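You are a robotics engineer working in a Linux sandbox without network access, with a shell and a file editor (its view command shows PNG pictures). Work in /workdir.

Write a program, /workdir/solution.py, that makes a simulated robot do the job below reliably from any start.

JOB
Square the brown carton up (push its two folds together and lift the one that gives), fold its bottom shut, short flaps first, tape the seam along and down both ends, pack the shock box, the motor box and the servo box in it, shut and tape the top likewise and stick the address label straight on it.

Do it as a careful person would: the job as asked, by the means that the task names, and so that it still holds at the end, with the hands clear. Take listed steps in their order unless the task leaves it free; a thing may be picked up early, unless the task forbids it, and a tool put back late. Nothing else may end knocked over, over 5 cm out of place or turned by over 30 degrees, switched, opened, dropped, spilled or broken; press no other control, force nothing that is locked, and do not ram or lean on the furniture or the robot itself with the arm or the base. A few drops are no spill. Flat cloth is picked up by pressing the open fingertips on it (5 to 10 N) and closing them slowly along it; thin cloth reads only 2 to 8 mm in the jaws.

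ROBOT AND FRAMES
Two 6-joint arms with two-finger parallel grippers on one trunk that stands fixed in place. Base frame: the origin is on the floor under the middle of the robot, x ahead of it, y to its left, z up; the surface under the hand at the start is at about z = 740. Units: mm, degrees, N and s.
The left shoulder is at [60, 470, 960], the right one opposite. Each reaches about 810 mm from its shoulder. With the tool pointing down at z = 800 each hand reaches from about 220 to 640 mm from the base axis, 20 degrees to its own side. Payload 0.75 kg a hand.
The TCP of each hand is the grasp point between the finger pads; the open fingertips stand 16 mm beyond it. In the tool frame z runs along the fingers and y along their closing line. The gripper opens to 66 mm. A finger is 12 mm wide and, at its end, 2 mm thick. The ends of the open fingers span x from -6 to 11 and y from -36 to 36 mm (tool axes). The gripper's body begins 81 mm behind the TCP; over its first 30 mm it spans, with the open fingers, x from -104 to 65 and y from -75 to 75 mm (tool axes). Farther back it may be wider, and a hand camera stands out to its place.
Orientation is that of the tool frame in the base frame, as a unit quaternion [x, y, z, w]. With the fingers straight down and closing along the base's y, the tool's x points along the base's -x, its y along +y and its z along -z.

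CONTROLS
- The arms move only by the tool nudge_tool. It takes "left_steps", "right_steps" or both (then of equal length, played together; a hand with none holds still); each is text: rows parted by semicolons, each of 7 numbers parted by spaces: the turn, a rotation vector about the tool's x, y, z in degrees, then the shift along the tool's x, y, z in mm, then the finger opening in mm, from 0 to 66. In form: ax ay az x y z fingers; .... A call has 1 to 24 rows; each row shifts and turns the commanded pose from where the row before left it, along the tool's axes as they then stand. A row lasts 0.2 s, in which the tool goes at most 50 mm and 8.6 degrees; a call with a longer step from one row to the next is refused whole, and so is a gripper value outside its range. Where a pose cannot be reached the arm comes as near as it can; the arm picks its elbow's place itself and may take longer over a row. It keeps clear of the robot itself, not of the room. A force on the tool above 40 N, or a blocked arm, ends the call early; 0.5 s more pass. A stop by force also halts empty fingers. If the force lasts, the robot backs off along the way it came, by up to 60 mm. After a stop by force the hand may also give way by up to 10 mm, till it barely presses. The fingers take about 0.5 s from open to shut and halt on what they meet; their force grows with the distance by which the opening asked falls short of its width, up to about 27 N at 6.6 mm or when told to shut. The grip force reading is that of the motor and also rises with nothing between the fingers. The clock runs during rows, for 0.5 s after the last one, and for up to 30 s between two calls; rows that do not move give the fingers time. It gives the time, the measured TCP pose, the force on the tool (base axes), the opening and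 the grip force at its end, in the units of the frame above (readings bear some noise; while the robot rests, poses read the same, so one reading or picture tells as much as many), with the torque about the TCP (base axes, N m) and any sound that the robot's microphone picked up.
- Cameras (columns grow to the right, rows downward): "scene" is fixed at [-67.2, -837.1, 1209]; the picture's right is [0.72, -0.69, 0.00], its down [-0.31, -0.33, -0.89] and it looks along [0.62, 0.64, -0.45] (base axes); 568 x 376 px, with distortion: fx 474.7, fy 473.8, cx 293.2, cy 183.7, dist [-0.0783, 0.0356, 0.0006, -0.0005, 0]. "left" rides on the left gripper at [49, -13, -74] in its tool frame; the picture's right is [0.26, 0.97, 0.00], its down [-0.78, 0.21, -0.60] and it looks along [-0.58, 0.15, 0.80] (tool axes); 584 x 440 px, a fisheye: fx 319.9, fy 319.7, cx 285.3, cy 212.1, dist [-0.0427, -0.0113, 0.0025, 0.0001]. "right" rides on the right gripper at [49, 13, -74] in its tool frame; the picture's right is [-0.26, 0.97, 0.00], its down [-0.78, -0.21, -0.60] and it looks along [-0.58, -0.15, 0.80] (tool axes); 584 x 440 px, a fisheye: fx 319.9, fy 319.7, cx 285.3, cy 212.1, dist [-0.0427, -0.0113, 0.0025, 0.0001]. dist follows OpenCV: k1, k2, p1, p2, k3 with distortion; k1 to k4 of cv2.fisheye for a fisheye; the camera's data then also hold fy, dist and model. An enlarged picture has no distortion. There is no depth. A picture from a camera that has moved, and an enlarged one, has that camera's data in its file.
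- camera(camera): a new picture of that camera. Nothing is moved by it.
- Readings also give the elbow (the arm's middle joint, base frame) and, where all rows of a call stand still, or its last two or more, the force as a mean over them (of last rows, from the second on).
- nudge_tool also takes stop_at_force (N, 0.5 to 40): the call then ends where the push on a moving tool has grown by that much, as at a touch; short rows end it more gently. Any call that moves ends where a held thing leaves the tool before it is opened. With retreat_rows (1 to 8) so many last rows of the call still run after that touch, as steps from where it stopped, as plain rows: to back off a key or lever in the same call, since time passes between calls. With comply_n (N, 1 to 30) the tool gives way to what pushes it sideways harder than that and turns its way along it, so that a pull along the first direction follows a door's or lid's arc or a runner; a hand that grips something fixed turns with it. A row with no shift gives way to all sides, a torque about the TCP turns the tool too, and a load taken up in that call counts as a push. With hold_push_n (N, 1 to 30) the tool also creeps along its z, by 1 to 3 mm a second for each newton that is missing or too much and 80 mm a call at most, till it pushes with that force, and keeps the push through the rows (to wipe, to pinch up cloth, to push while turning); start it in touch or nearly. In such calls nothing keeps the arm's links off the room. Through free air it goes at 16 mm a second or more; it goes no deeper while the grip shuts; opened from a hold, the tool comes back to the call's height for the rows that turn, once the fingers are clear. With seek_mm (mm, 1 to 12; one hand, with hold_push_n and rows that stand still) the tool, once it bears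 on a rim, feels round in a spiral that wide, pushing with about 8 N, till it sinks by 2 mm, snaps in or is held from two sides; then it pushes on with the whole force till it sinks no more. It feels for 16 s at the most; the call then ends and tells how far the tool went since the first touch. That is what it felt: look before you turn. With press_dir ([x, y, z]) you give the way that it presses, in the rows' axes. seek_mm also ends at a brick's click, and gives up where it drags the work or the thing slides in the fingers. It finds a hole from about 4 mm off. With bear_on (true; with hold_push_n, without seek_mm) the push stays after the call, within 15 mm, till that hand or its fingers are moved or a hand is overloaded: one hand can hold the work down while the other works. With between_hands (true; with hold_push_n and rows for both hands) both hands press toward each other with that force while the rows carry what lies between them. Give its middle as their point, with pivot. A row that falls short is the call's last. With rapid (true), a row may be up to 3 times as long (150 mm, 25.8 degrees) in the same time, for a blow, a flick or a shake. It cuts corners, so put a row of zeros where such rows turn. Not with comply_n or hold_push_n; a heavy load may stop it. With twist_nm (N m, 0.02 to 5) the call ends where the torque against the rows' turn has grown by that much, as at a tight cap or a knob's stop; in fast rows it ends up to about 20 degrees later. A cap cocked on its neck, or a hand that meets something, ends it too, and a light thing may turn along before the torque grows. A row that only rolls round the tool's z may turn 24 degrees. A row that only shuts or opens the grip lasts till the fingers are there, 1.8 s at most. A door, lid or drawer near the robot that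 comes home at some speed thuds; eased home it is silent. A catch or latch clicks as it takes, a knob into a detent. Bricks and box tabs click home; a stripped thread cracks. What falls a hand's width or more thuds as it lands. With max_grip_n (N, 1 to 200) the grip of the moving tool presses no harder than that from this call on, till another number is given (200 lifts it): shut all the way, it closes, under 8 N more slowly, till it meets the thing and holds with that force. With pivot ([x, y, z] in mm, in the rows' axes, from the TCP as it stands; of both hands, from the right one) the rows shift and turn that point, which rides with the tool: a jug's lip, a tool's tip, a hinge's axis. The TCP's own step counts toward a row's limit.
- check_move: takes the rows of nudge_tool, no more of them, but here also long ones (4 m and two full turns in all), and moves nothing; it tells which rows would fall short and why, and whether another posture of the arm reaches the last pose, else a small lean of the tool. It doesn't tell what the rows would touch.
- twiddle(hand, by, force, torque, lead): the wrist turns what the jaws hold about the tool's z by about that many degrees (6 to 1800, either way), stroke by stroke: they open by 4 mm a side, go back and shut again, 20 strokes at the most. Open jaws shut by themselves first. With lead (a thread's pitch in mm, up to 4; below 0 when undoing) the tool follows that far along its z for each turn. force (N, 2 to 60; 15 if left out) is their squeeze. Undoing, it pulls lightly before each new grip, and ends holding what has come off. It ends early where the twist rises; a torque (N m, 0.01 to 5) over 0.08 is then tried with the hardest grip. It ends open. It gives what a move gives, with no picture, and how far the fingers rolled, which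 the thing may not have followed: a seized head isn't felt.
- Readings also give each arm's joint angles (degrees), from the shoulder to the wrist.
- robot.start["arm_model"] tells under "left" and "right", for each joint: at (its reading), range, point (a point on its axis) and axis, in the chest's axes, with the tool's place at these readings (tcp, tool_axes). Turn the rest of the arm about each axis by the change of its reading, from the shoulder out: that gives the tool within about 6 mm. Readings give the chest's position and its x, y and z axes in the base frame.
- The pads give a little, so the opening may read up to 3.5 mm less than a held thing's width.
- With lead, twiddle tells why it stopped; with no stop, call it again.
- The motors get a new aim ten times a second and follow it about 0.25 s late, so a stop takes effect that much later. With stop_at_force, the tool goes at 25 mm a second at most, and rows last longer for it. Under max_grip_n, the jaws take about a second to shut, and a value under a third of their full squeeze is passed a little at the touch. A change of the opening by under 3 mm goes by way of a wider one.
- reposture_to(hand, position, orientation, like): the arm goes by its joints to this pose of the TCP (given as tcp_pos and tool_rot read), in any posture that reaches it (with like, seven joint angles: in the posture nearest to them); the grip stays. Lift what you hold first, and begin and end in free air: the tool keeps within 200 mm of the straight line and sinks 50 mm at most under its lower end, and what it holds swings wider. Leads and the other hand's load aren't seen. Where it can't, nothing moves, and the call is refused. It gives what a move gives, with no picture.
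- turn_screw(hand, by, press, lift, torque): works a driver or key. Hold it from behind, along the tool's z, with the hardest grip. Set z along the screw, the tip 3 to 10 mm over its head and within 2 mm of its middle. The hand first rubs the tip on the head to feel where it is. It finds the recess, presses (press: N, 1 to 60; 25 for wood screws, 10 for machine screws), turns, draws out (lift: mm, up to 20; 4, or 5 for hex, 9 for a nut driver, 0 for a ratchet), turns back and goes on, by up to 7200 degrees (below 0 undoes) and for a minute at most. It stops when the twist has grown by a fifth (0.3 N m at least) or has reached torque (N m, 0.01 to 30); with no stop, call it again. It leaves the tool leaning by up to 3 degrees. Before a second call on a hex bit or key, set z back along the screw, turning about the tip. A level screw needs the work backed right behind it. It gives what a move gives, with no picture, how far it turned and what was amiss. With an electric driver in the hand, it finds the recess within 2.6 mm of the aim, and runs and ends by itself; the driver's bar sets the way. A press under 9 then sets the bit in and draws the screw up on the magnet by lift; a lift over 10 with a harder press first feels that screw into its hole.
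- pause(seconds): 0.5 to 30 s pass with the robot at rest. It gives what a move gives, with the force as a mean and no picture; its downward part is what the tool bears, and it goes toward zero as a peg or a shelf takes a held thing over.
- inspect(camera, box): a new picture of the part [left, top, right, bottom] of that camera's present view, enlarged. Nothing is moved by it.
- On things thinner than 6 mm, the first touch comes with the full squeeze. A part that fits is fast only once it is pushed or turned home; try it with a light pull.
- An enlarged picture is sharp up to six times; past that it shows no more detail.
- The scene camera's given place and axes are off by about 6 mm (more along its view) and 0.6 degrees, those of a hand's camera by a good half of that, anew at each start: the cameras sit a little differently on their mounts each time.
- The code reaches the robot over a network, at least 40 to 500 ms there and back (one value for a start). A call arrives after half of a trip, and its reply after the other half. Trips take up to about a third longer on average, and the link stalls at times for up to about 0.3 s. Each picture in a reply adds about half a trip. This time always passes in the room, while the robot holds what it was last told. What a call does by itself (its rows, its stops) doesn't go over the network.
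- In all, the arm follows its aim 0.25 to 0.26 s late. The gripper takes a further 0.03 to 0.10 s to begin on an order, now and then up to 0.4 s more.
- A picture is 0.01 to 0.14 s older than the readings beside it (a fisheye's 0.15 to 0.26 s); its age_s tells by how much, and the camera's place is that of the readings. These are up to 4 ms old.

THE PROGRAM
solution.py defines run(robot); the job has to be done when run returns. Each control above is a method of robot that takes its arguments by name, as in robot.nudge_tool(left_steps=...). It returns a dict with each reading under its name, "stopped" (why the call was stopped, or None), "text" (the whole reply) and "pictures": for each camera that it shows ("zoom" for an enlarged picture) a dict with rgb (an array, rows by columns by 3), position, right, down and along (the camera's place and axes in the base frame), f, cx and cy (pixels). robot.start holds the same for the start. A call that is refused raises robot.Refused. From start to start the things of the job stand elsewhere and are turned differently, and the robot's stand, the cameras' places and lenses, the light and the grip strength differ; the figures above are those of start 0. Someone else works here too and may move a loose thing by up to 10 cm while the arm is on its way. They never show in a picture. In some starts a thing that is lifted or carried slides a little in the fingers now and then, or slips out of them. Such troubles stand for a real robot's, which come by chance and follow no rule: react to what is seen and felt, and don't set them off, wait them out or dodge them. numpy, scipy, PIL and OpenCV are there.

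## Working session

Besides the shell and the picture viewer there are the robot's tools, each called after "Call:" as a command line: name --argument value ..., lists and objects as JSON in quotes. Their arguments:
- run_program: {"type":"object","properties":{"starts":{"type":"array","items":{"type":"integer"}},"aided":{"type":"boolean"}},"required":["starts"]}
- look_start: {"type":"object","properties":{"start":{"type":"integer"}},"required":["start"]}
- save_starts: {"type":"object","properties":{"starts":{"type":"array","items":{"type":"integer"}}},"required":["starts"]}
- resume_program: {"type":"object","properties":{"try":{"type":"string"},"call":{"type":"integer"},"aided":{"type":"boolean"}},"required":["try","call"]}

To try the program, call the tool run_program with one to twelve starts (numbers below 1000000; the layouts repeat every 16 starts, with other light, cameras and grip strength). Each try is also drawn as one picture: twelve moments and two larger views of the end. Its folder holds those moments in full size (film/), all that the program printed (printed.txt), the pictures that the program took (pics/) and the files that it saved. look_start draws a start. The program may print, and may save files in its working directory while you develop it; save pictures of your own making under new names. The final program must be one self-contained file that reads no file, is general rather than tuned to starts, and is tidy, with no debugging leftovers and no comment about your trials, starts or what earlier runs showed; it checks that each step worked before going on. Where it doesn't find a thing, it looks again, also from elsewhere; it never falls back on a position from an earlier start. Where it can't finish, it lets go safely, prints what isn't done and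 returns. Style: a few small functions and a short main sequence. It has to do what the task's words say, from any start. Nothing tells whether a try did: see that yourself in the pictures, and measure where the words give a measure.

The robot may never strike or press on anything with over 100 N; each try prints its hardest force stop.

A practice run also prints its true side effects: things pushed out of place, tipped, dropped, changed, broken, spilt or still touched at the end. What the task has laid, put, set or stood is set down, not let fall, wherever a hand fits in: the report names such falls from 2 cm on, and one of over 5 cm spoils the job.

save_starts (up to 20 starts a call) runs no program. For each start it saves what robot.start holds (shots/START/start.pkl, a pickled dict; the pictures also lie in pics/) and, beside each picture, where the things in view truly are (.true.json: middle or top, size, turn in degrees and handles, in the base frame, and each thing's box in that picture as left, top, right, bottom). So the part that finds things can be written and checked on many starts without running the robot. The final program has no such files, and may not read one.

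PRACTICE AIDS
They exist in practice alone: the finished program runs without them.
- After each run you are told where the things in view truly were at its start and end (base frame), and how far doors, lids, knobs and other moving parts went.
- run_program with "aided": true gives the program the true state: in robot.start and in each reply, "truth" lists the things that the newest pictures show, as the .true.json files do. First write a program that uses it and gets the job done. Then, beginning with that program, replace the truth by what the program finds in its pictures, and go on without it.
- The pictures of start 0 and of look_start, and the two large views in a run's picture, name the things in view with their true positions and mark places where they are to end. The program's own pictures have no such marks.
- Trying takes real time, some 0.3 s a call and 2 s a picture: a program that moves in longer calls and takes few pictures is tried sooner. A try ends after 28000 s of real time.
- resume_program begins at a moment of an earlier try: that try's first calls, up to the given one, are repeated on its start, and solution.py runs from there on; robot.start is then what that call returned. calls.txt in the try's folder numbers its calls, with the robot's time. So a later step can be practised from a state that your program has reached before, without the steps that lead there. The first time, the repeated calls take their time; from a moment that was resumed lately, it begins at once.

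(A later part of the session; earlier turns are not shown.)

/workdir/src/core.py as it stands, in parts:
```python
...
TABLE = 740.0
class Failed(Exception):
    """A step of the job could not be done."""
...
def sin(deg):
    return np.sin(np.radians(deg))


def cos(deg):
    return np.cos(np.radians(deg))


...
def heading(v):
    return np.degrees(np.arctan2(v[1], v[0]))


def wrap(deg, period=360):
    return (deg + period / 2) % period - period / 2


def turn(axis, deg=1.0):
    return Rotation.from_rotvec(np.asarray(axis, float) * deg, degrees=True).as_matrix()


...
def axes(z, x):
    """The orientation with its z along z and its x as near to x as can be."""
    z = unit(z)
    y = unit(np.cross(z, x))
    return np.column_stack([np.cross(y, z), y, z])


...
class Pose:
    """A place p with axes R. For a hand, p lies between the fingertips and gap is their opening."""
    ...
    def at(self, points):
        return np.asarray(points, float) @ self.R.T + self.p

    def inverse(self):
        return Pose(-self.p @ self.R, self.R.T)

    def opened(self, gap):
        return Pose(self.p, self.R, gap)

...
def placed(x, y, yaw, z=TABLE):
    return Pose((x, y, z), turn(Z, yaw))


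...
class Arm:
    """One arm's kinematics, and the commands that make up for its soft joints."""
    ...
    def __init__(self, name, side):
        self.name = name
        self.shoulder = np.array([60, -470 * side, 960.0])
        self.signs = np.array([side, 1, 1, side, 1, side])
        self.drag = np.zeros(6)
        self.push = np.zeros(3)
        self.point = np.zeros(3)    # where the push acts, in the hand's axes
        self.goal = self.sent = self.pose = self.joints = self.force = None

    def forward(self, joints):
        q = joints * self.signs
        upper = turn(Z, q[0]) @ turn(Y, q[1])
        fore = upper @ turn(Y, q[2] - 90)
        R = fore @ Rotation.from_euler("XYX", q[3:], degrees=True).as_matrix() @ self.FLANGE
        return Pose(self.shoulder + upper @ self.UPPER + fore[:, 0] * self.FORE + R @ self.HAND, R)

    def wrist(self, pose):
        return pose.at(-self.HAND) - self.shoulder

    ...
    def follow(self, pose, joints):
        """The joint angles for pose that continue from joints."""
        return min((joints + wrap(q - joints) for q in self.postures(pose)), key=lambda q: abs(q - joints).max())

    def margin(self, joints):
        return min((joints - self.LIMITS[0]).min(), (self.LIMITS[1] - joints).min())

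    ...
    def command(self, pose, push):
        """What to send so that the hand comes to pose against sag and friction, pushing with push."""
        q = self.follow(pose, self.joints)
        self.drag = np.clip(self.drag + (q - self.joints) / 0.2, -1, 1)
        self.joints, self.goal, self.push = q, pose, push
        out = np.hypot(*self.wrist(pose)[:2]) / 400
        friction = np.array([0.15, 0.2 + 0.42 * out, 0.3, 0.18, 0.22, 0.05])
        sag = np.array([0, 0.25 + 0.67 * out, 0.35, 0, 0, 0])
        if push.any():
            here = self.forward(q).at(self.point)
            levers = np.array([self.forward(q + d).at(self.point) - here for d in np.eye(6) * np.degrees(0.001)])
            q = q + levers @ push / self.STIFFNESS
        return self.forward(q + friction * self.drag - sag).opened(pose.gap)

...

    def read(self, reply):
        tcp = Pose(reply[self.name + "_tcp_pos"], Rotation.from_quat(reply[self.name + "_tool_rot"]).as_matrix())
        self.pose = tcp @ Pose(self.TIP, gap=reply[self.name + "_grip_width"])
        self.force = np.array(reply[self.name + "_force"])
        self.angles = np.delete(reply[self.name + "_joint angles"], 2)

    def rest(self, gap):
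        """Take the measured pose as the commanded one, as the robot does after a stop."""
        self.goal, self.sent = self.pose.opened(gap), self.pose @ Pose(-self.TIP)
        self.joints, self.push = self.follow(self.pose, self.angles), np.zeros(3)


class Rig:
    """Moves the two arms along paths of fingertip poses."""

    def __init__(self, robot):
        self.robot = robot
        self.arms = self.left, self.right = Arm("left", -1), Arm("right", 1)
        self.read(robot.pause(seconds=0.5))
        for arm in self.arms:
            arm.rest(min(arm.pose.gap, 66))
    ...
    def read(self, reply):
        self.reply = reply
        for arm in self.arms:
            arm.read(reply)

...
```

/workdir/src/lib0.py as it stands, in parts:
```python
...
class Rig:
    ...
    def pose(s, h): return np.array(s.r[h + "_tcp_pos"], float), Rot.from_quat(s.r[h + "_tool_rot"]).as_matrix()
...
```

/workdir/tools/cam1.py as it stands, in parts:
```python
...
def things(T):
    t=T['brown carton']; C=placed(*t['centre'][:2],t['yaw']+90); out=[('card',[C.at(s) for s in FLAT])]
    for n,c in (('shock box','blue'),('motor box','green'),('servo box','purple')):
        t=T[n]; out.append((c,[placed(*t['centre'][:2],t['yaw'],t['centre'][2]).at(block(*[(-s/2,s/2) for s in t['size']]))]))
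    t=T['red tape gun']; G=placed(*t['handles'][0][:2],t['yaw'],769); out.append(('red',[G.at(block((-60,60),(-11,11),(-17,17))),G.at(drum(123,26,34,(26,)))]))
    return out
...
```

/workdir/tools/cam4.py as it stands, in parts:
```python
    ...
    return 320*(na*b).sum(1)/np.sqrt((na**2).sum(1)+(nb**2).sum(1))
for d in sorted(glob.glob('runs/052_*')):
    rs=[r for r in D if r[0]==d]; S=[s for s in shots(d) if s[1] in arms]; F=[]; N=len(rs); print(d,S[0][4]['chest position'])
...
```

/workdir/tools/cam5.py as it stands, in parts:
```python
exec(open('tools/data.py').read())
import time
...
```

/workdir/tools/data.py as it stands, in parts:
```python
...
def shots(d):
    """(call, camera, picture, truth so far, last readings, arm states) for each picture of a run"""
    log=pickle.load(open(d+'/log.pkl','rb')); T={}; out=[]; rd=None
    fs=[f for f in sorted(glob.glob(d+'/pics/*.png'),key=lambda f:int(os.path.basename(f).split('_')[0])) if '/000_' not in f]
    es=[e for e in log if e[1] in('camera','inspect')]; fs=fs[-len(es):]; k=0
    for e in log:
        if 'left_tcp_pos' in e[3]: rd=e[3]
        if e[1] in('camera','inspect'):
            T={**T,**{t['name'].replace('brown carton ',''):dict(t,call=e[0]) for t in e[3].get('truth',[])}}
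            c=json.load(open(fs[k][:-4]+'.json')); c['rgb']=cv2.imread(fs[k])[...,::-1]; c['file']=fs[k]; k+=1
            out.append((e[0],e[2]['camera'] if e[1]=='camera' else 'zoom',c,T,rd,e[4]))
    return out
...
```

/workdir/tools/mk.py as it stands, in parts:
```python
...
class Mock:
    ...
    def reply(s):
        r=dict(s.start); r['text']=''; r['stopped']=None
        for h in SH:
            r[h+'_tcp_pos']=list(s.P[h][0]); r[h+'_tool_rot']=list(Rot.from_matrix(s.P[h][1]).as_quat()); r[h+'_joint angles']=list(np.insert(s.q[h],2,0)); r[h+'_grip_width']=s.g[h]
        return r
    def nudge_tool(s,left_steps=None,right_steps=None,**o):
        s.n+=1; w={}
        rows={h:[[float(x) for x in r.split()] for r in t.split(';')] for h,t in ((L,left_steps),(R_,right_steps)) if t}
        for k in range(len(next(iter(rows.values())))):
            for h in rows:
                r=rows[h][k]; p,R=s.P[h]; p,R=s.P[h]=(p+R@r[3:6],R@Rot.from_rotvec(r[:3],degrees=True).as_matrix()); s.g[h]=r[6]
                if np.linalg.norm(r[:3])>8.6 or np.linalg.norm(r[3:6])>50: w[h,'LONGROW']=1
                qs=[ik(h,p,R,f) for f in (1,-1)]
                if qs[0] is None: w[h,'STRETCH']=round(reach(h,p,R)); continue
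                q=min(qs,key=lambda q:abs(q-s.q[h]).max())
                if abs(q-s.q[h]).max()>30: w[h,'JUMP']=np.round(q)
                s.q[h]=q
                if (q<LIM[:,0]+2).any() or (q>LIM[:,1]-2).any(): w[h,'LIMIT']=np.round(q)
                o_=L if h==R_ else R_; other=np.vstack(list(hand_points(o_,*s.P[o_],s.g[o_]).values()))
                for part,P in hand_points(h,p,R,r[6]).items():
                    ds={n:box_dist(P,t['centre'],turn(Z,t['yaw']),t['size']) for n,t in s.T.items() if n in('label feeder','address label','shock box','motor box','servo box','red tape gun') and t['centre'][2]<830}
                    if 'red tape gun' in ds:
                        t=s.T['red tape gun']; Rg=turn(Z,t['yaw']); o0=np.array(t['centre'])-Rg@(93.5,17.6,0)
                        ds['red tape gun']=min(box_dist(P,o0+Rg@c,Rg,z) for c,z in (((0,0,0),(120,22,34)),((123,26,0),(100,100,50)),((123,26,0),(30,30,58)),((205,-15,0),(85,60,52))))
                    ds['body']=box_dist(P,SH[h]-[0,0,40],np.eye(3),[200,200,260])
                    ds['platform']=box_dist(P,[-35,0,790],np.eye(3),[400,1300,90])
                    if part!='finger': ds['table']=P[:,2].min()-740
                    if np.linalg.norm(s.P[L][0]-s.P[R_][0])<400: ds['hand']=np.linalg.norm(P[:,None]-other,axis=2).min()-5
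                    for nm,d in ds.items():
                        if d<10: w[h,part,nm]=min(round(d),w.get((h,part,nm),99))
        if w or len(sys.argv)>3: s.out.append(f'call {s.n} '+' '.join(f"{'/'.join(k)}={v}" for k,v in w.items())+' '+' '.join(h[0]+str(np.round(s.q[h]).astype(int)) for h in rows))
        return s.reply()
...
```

```bash
cd /workdir; cp src/vision.py src/vision_0.py; python3 - <<'E'
s=open('src/core.py').read()
s=s.replace('''        self.goal = self.sent = self.pose = self.joints = self.force = None
''','''        self.offsets = np.zeros(6)    # true joint angles less their readings
        self.mount = Pose()    # where the camera truly sits, seen from where it is said to
        self.goal = self.sent = self.tcp = self.pose = self.joints = self.angles = self.force = None
''')
s=s.replace('''    def wrist(self, pose):''','''    def correction(self, angles):
        """Takes a pose on the hand from where it is read, at these joint readings, to where it is."""
        return self.forward(angles + self.offsets) @ self.forward(angles).inverse()

    def wrist(self, pose):''')
s=s.replace('''        return min((joints - self.LIMITS[0]).min(), (self.LIMITS[1] - joints).min())''','''        low, high = self.LIMITS + self.offsets
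        return min((joints - low).min(), (high - joints).min())''')
s=s.replace("friction * self.drag - sag)","friction * self.drag - sag - self.offsets)")
a=s.index("    def read(self, reply):\n        tcp"); b=s.index("class Rig")
s=s[:a]+'''    def read(self, reply):
        self.tcp = Pose(reply[self.name + "_tcp_pos"], Rotation.from_quat(reply[self.name + "_tool_rot"]).as_matrix())
        self.angles = np.delete(reply[self.name + "_joint angles"], 2)
        self.pose = self.correction(self.angles) @ self.tcp @ Pose(self.TIP, gap=reply[self.name + "_grip_width"])
        self.force = np.array(reply[self.name + "_force"])

    def rest(self, gap):
        """Take the measured pose as the commanded one, as the robot does after a stop."""
        self.goal, self.sent = self.pose.opened(gap), self.tcp
        self.joints, self.push = self.follow(self.pose, self.angles + self.offsets), np.zeros(3)


'''+s[b:]
open('src/core.py','w').write(s)
E
cat > src/vision.py <<'E'
# ---------------------------------------------------------------- seeing

# Ranges of hue (degrees) and strength in the plane of log(red / green) and log(blue / green).
COLOURS = {"card": (-70, -42, 0.19, 0.68), "amber": (-72, -49, 0.6, 1.6), "red": (-22, 10, 0.55, 3),
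           "purple": (35, 85, 0.25, 3), "blue": (110, 165, 0.3, 3), "green": (-175, -115, 0.27, 3)}
BOXES = {"shock box": ("blue", 120, 42, 24), "motor box": ("green", 76, 42, 42), "servo box": ("purple", 62, 46, 32)}


def morph(mask, operation, size):
    return cv2.morphologyEx(np.uint8(mask), operation, cv2.getStructuringElement(cv2.MORPH_ELLIPSE, (size, size)))


class View:
    """A hand camera's picture, white-balanced on its greys."""

    def __init__(self, picture, arm):
        self.arm, self.angles = arm, arm.angles
        self.given = Pose(picture["position"], axes(picture["along"], picture["right"]))
        self.focus, self.middle = np.array([picture["f"], picture["fy"]]), np.array([picture["cx"], picture["cy"]])
        self.slants = np.linspace(0, 1.5, 300)
        self.radii = self.slants * np.polyval([*picture["dist"][::-1], 1], self.slants ** 2)
        self.rgb = np.ascontiguousarray(picture["rgb"], np.uint8)
        smooth = cv2.GaussianBlur(np.float32(self.rgb), (0, 0), 0.8)
        tint = np.log((smooth[..., ::2] + 4) / (smooth[..., 1:2] + 4))
        grey = (abs(tint).max(2) < 0.2) & (smooth[..., 1] > 70)
        grey[0, 0] = True
        tint -= np.median(tint[grey], 0)
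        self.light = smooth.max(2) / max(np.median(smooth.max(2)[grey]), 70)
        self.hue, self.strength = heading(tint.T).T, np.linalg.norm(tint, axis=2)
        dark = morph((self.light < 0.5) & (self.strength < 0.22), cv2.MORPH_OPEN, 7)
        self.rim = np.pad(np.zeros_like(dark[4:-4, 4:-4]), 4, constant_values=1) > 0
        self.hands = (morph(dark, cv2.MORPH_DILATE, 9) > 0) | self.rim
        self.place()

    def place(self):
        self.pose = self.arm.correction(self.angles) @ self.given @ self.arm.mount

    def mask(self, colour):
        white = (self.light > 1.22) & (self.strength < 0.3)
        if colour == "white":
            return morph(morph(white & (self.strength < 0.15), cv2.MORPH_CLOSE, 15), cv2.MORPH_OPEN, 9)
        low, high, weak, strong = COLOURS[colour]
        mask = (low < self.hue) & (self.hue < high) & (weak < self.strength) & (self.strength < strong)
        mask = morph(mask & (self.light > 0.12), cv2.MORPH_OPEN, 5 if colour == "card" else 3)
        if colour in ("blue", "green", "purple"):
            mask |= morph(mask, cv2.MORPH_DILATE, 41) & white & ((self.strength < 0.12) | (abs(self.hue + 55) > 40))
        return morph(mask, cv2.MORPH_CLOSE, 9 if colour == "card" else 5)

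    def hidden(self, colour):
        """Where an outline may be cut off. The label lies on something as dark as the hands."""
        return self.rim if colour == "white" else self.hands

    def rays(self, pixels):
        """The directions, in the camera's axes, in which pixels look."""
        off = (np.reshape(pixels, (-1, 2)) - self.middle) / self.focus
        radius = np.linalg.norm(off, axis=1, keepdims=True) + 1e-9
        slant = np.interp(radius, self.radii, self.slants)
        return np.column_stack([off / radius * np.sin(slant), np.cos(slant)])

    def pixels(self, points):
        ahead = self.pose.inverse().at(points)
        aside = np.linalg.norm(ahead[..., :2], axis=-1, keepdims=True) + 1e-9
        radius = np.interp(np.arctan2(aside, ahead[..., 2:]), self.slants, self.radii)
        return ahead[..., :2] / aside * radius * self.focus + self.middle

    def sample(self, image, points):
        """The values of image where it shows a grid of points."""
        return cv2.remap(np.float32(image), np.float32(self.pixels(points)), None, cv2.INTER_LINEAR)

    def misses(self, rays, solids):
        """By how many pixels each ray passes outside the convex solids."""
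        least = np.ones(len(rays))
        for solid in solids:
            corners = (solid - self.pose.p) @ self.pose.R
            sides = np.cross(corners[:, None], corners).reshape(-1, 3)
            sides = sides[((sides @ corners.T).max(1) < 1e-3) & sides.any(1)]
            if len(sides):
                least = np.minimum(least, (rays @ sides.T / np.linalg.norm(sides, axis=1)).max(1))
        return self.focus[0] * least + 0.5

    def outline(self, colour, solids, slack, most=250):
        """Rays along the uncovered edges of the patches of that colour which lie about the solids."""
        found = [np.zeros((0, 3))]
        for patch in cv2.findContours(self.mask(colour), cv2.RETR_EXTERNAL, cv2.CHAIN_APPROX_NONE)[0]:
            rays = self.rays(patch)
            off = self.misses(rays, solids)
            if cv2.contourArea(patch) > 80 and off.min() < 1:
                found.append(rays[(off < slack) & ~self.hidden(colour)[patch[:, 0, 1], patch[:, 0, 0]]])
        rays = np.vstack(found)
        return rays[::1 + len(rays) // most]


def soften(errors, scale):
    """Makes least squares care ever less for errors beyond scale."""
    return np.sign(errors) * np.sqrt(np.log1p((errors / scale) ** 2))


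def search(views, colour, z, length, width):
    """The x, y and yaw at which a rectangle of that colour shows best at height z."""
    grid = np.stack(np.meshgrid(np.arange(120, 780, 4.0), np.arange(-850, 520, 4.0), [z]), -1)[:, :, 0]
    shown = sum(view.sample(view.mask(colour), grid) for view in views)
    seen = sum(view.sample(view.mask(colour) | ~view.hidden(colour), grid) for view in views)
    votes = (2 * shown - seen) / (seen + 0.5)
    half = int(np.hypot(length, width) / 8) + 5
    dy, dx = 4 * np.mgrid[-half:half + 1, -half:half + 1]
    found = []
    for yaw in range(-90, 90, 6):
        out = np.maximum(abs(dx * cos(yaw) + dy * sin(yaw)) - length / 2, abs(dy * cos(yaw) - dx * sin(yaw)) - width / 2)
        score = cv2.filter2D(votes, -1, np.float32(1.6 * (out < 0) - 0.6 * (out < 16)), borderType=cv2.BORDER_CONSTANT)
        found.append((score.max(), *grid.reshape(-1, 3)[score.argmax(), :2], yaw))
    return np.array(max(found)[1:])


def fit(views, model, guess, spread, slack=30):
    """Fits the numbers of model, which gives solids by colour, to the outlines in views.

    Returns the numbers and the share of the outlines that the model then follows."""
    guess, spread = np.array(guess, float), np.array(spread, float)
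    sights = [(view, colour, view.outline(colour, solids, slack)) for view in views for colour, solids in model(guess).items()]

    def errors(steps):
        solids = model(guess + steps * spread)
        return np.concatenate([view.misses(rays, solids[colour]) for view, colour, rays in sights])

    steps = np.zeros(len(guess))
    for scale in (12, 4, 1.5):
        steps = least_squares(lambda s: np.r_[soften(errors(s), scale), s], steps, max_nfev=12).x
    left = abs(errors(steps))
    return guess + steps * spread, (left < 3).sum() / (len(left) + 20)


def matches(views):
    """For each spot that shows in two views: their numbers and the two rays."""
    finder, spots, pairs = cv2.SIFT_create(1500, contrastThreshold=0.03), [], []
    for i, view in enumerate(views):
        grey = cv2.resize(cv2.cvtColor(view.rgb, cv2.COLOR_RGB2GRAY), None, fx=2, fy=2, interpolation=cv2.INTER_CUBIC)
        points, marks = finder.detectAndCompute(grey, cv2.resize(np.uint8(~view.hands), None, fx=2, fy=2))
        if len(points) < 20:
            continue
        rays = view.rays((cv2.KeyPoint_convert(points) - 0.75) / 2)
        for j, other_rays, other_marks in spots:
            same = [a for a, b in cv2.BFMatcher().knnMatch(marks, other_marks, k=2) if a.distance < 0.7 * b.distance]
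            if len(same) >= 15:
                pairs += [(i, j, rays[m.queryIdx], other_rays[m.trainIdx]) for m in same[::1 + len(same) // 60]]
        spots.append((i, rays, marks))
    if len(pairs) < 100:
        raise Failed("too little shows to calibrate the arms")
    return map(np.array, zip(*pairs))


def calibrate(arms, views, flat):
    """Finds the joint offsets and camera mounts with which the views agree and the flat carton lies on the table."""
    first, second, first_rays, second_rays = matches(views)
    edges = [view.outline("card", flat_carton(flat)["card"], 30, 120) for view in views]
    spread = np.array([1, 0.6, 0.6, 2, 2, 3] + [0.35] * 3 + [3.5] * 3)

    def errors(steps):
        for arm, numbers in zip(arms, steps[3:].reshape(2, -1) * spread):
            arm.offsets, arm.mount = numbers[:6], Pose(numbers[9:], turn(numbers[6:9]))
        for view in views:
            view.place()
        R, p = np.array([view.pose.R for view in views]), np.array([view.pose.p for view in views])
        a, b = np.einsum("nij,nj->ni", R[first], first_rays), np.einsum("nij,nj->ni", R[second], second_rays)
        across = np.cross(p[second] - p[first], [a, b])
        apart = views[0].focus[0] * (across[0] * b).sum(1) / np.sqrt((across ** 2).sum((0, 2)) + 1)
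        solids = flat_carton(flat + steps[:3] * 30)["card"]
        return np.concatenate([apart] + [view.misses(rays, solids) / 2 for view, rays in zip(views, edges)])

    steps = np.zeros(27)
    for scale in (15, 4, 1):
        steps = least_squares(lambda s: np.r_[soften(errors(s), scale), s], steps, max_nfev=10).x
    return np.median(abs(errors(steps)))


# ---------------------------------------------------------------- the shapes of the things

def block(x, y, z):
    return np.array([(a, b, c) for a in x for b in y for c in z], float)


def drum(x, y, radius, z):
    return np.array([(x + radius * cos(a), y + radius * sin(a), c) for a in range(0, 360, 24) for c in z])


# The tape gun, from the middle of its handle: x toward its head, z up as it lies on the table.
GUN = {"red": [block((-60, 60), (-10, 10), (-16, 16)), drum(123, 26, 35, (-26, 26))], "amber": [drum(123, 26, 50.5, (-24, 24))]}
ROLLER = np.array([234.5, -32.5, 0])


def tape_gun(pose):
    return {colour: [pose.at(solid) for solid in solids] for colour, solids in GUN.items()}


def flat_carton(numbers):
    sheets = [block((-126, 126), (-178, 28), (12.3,)), block((-122.5, 122.5), (28, 176), (10,)),
              block((-50, 50), (-181, 181), (10,)), block((-126, 126), (-28, 178), (3.5,))]
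    return {"card": [placed(*numbers).at(sheet) for sheet in sheets]}


def standing_carton(numbers, height):
    """Numbers: x, y, yaw, skew, and how far the left, near, right and far upper flaps are folded in."""
    place, skew = placed(*numbers[:3]), np.eye(3) + np.outer(Y, X) * sin(numbers[3])
    solids = [block((-108, 108), (-78, 78), (0, height))]
    for k, angle in enumerate(numbers[4:]):
        out, half, z = (76, 103, 3.5) if k % 2 else (106, 72, 0)
        flap = Pose(R=turn(Z, 90 * k)) @ Pose((out, 0, height + z), turn(Y, -angle))
        solids.append(flap.at(block((0,), (-half, half), (0, 74))))
    return {"card": [place.at(solid @ skew) for solid in solids]}


def find_flat(views):
    return fit(views, flat_carton, search(views, "card", TABLE + 10, 250, 360), (30, 30, 15))


def find_gun(views):
    x, y, yaw = search(views, "red", TABLE + 38, 120, 28)
    fits = [fit(views, lambda n: tape_gun(placed(*n, TABLE + 29)), (x, y, yaw + half), (20, 20, 15)) for half in (0, 180)]
    return max(fits, key=lambda found: found[1])


def find_label(views):
    sheet = block((-57, 57), (-38, 38), (75,))
    return fit(views, lambda n: {"white": [placed(*n).at(sheet)]}, search(views, "white", TABLE + 75, 114, 76), (15, 15, 10), 12)


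def find_box(views, name):
    """The x, y and yaw of a box, and the height of what it stands on."""
    colour, length, width, height = BOXES[name]
    solid = block((-length / 2, length / 2), (-width / 2, width / 2), (0, height))
    guess = [*search(views, colour, TABLE + height * 0.8, length, width), TABLE + 3]
    fits = [fit(views, lambda n: {colour: [placed(*n).at(solid)]}, np.add(guess, (0, 0, more, 0)), (20, 20, 40, 1.5))
            for more in (0, 60, -60)]
    return max(fits, key=lambda found: found[1])


E
python3 - <<'E'
s=open('tools/data.py').read()
s+='''
ARMS={'left':Arm('left',-1),'right':Arm('right',1)}
def mkview(s):
    a=ARMS[s[1]]; a.angles=np.delete(s[4][s[1]+'_joint angles'],2); v=View(s[2],a); v.shot=s; return v
'''
open('tools/data.py','w').write(s)
E
cat > tools/t1.py <<'E'
exec(open('tools/data.py').read())
import time
for d in sorted(glob.glob('runs/052_*')):
    for a in ARMS.values(): a.offsets=np.zeros(6); a.mount=Pose()
    S=shots(d); T=S[-1][3]; Ls=[mkview(s) for s in S if s[1]=='left']; Rs=[mkview(s) for s in S if s[1]=='right']
    V=[Rs[i] for i in (8,1,2,7,6,5,3)]+[Ls[i] for i in (1,4,7,2,8,10,9)]
    t0=time.process_time(); f,q=find_flat(V[:7]); m=calibrate(list(ARMS.values()),V,f); [v.place() for v in Ls+Rs]
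    print(d,round(q,2),round(m,2),[a.offsets for a in ARMS.values()],round(time.process_time()-t0))
    def show(n,fn,true,sets,per=180):
        o=[]
        for vs in sets:
            x,q=fn(vs); e=x[:len(true)]-true; e[2]=wrap(e[2],per); o.append(f'{e}{q:.2f}'.replace('  ',' '))
        print('  ',n,*o)
    t=T['brown carton']; C=placed(*t['centre'][:2],t['yaw']+90)
    show('flat',find_flat,[*C.at((0,-75,0))[:2],C.yaw],[V,[Rs[1]],[Rs[2]],[Ls[8]]])
    t=T['red tape gun']; show('gun',find_gun,[*t['handles'][0][:2],t['yaw']],[V[:7],[Rs[8]],[Rs[9]],[Rs[12]]],360)
    t=T['address label']; show('label',find_label,[*t['centre'][:2],t['yaw']+90],[V[7:],[Ls[5]],[Ls[2]],[Ls[4]]])
    for n in BOXES: t=T[n]; show(n[:5],lambda v:find_box(v,n),[*t['centre'][:2],t['yaw'],746],[V[7:],[Ls[1]],[Ls[7]]])
E
python3 tools/t1.py
```

```text
runs/052_start0 0.49 0.48 [array([-0.7, -0.1, -0. ,  1.3,  1.1, -2.1]), array([ 0.9,  0.1, -0.3, -1.2,  0. , -0.5])] 9
   flat [-1.1 0.4 0.5]0.93 [-1.3 1.1 0.4]0.92 [-1.2 -1.6 0.5]0.89 [0.3 0.4 1. ]0.90
   gun [  7.7  2.2 -177.8]0.92 [ 10.6  2.5 -177.9]0.80 [  5.9  0.2 -179.1]0.87 [158.5 -0.7 161.5]0.29
   label [-2.3 0.9 -0.1]0.80 [ 42.7 355.8 -5.6]0.78 [-0.9 -2.4 1. ]0.77 [ 53.2 298.6 -4.5]0.74
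   shock [-3.9 0.3 0.1 0.4]0.74 [-0.3 -5.6 -1.9 -8.1]0.79 [ 3. -4.2 0.8 -7.9]0.60
   motor [-4.4 0.3 0.3 0.1]0.67 [-2.6 -1. -0.1 -5.8]0.68 [-1. -0.7 0.4 -5. ]0.70
   servo [-4.  0.4 -0.5 -0.6]0.71 [-2. -0.7 0.7 -5.9]0.87 [ 1.2 0.  0.2 -6.5]0.73
runs/052_start13 0.41 0.4 [array([ 0.2,  0. , -0.5,  1.1, -1.7,  0.6]), array([ 0.1, -0.2,  0.2, -1.2, -1. , -0.2])] 8
   flat [ 2.9 -4. -0.2]0.97 [ 2.7 -3.7 -0.5]0.91 [ 2.6 -6.4 -0.4]0.90 [ 3.1 -4.1 0. ]0.92
   gun [  5.5  -1.5 -178.6]0.91 [  4.5  -1.1 -179.2]0.84 [ 7.6 -2.5 179.6]0.91 [ 11.6 -3. 179.8]0.80
   label [ 5.1 -5.6 -0.4]0.88 [ 6.6 -6.6 -0.3]0.63 [ 7.5 -8.1 -0.8]0.68 [ 6.4 -3. -0.4]0.88
   shock [ 5.3 -3.9 -0.1 1.2]0.65 [11.8 -7.5 1. -7.6]0.76 [27.2 -3.8 1.4 -5.3]0.44
   motor [ 4.7 -2.3 -0.6 1.6]0.74 [ 8.3 -7.6 0.5 -5.7]0.79 [-11.4  5. -88.6 -2.7]0.64
   servo [ 5.7 -4.1 0.2 0.8]0.69 [ 8.1 -5. -0.7 -5.1]0.88 [10.6 -4.7 -0.1 -5. ]0.64
runs/052_start15 0.17 0.51 [array([ 0.8,  0.3, -0.6, -0.4, -1.4, -3.3]), array([-1.8, -0.2,  0. ,  3.5,  0.8,  1.2])] 9
   flat [-3. -3.7 -0.7]0.95 [-3.1 -4.1 -1. ]0.90 [-2.1 -5.6 0. ]0.92 [-2.2 -3.6 -0.8]0.91
   gun [ -1.  -1.6 -179.5]0.94 [ -2.4 -2.2 178.6]0.89 [137.8 54.8 102.1]0.29 [  0.5  -0.5 -179.1]0.79
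   label [ 4.1 -5.2 -0.3]0.69 [ 1.9 -11.6 -1.9]0.74 [ 5.5 -13.5 -1.1]0.85 [ 5. -4.1 -0.4]0.92
   shock [ 1.1 -4.7 0.1 1.6]0.67 [ 7.6 -9.5 2.2 -6. ]0.72 [ 7.8 -12.4 -0.2 -5. ]0.51
   motor [ 1.3 -4.3 0.7 0.1]0.68 [ 4.7 -10.1  2.6 -5.1]0.84 [-67. 98. -9. -3.]0.00
   servo [ 1.7 -4. -0.5 2.8]0.74 [ 5.1 -8.1 0.4 -5.1]0.87 [ 9.2 -11.7 -2.2 -4.5]0.70
runs/052_start7 0.27 0.49 [array([ 0.6, -0.1,  0.3,  0.7, -2.2, -0.2]), array([-0.3, -0.1,  0.2, -0.8,  1.7,  4.5])] 8
   flat [-5. -7. -1.1]0.95 [-4.5 -6.5 -0.9]0.92 [-4.2 -7.2 -0.5]0.90 [-6.2 -7.1 -1.5]0.92
   gun [ -1.9  -4.3 -179.1]0.90 [ -0.3  -4.6 -179.7]0.76 [ -2.  -4.8 179.3]0.91 [ 4.3 -5.6 179.6]0.88
   label [ 0.2 -8. -0.9]0.71 [-0.4 -7.8 -1.5]0.88 [ 0.7 -9.9 -2.4]0.79 [ 0.6 -7. -1. ]0.74
   shock [ 2.1 -5.8 -1.1 -1.8]0.66 [ 8.4 -6.7 -0.6 -5.6]0.59 [11.2 -7.1 -0.2 -3. ]0.40
   motor [ 2.7 -4.6 -1.2 -0.8]0.59 [ 3.1 -5.7 2.8 -5.6]0.64 [27.7 -5.3 1.5 -6.5]0.52
   servo [ 0.2 -5.1 -0.6 0.4]0.71 [ 6.9 -9.8 -2.7 -6.8]0.88 [ 18.3 -10.4  1.8 -4.4]0.65
```

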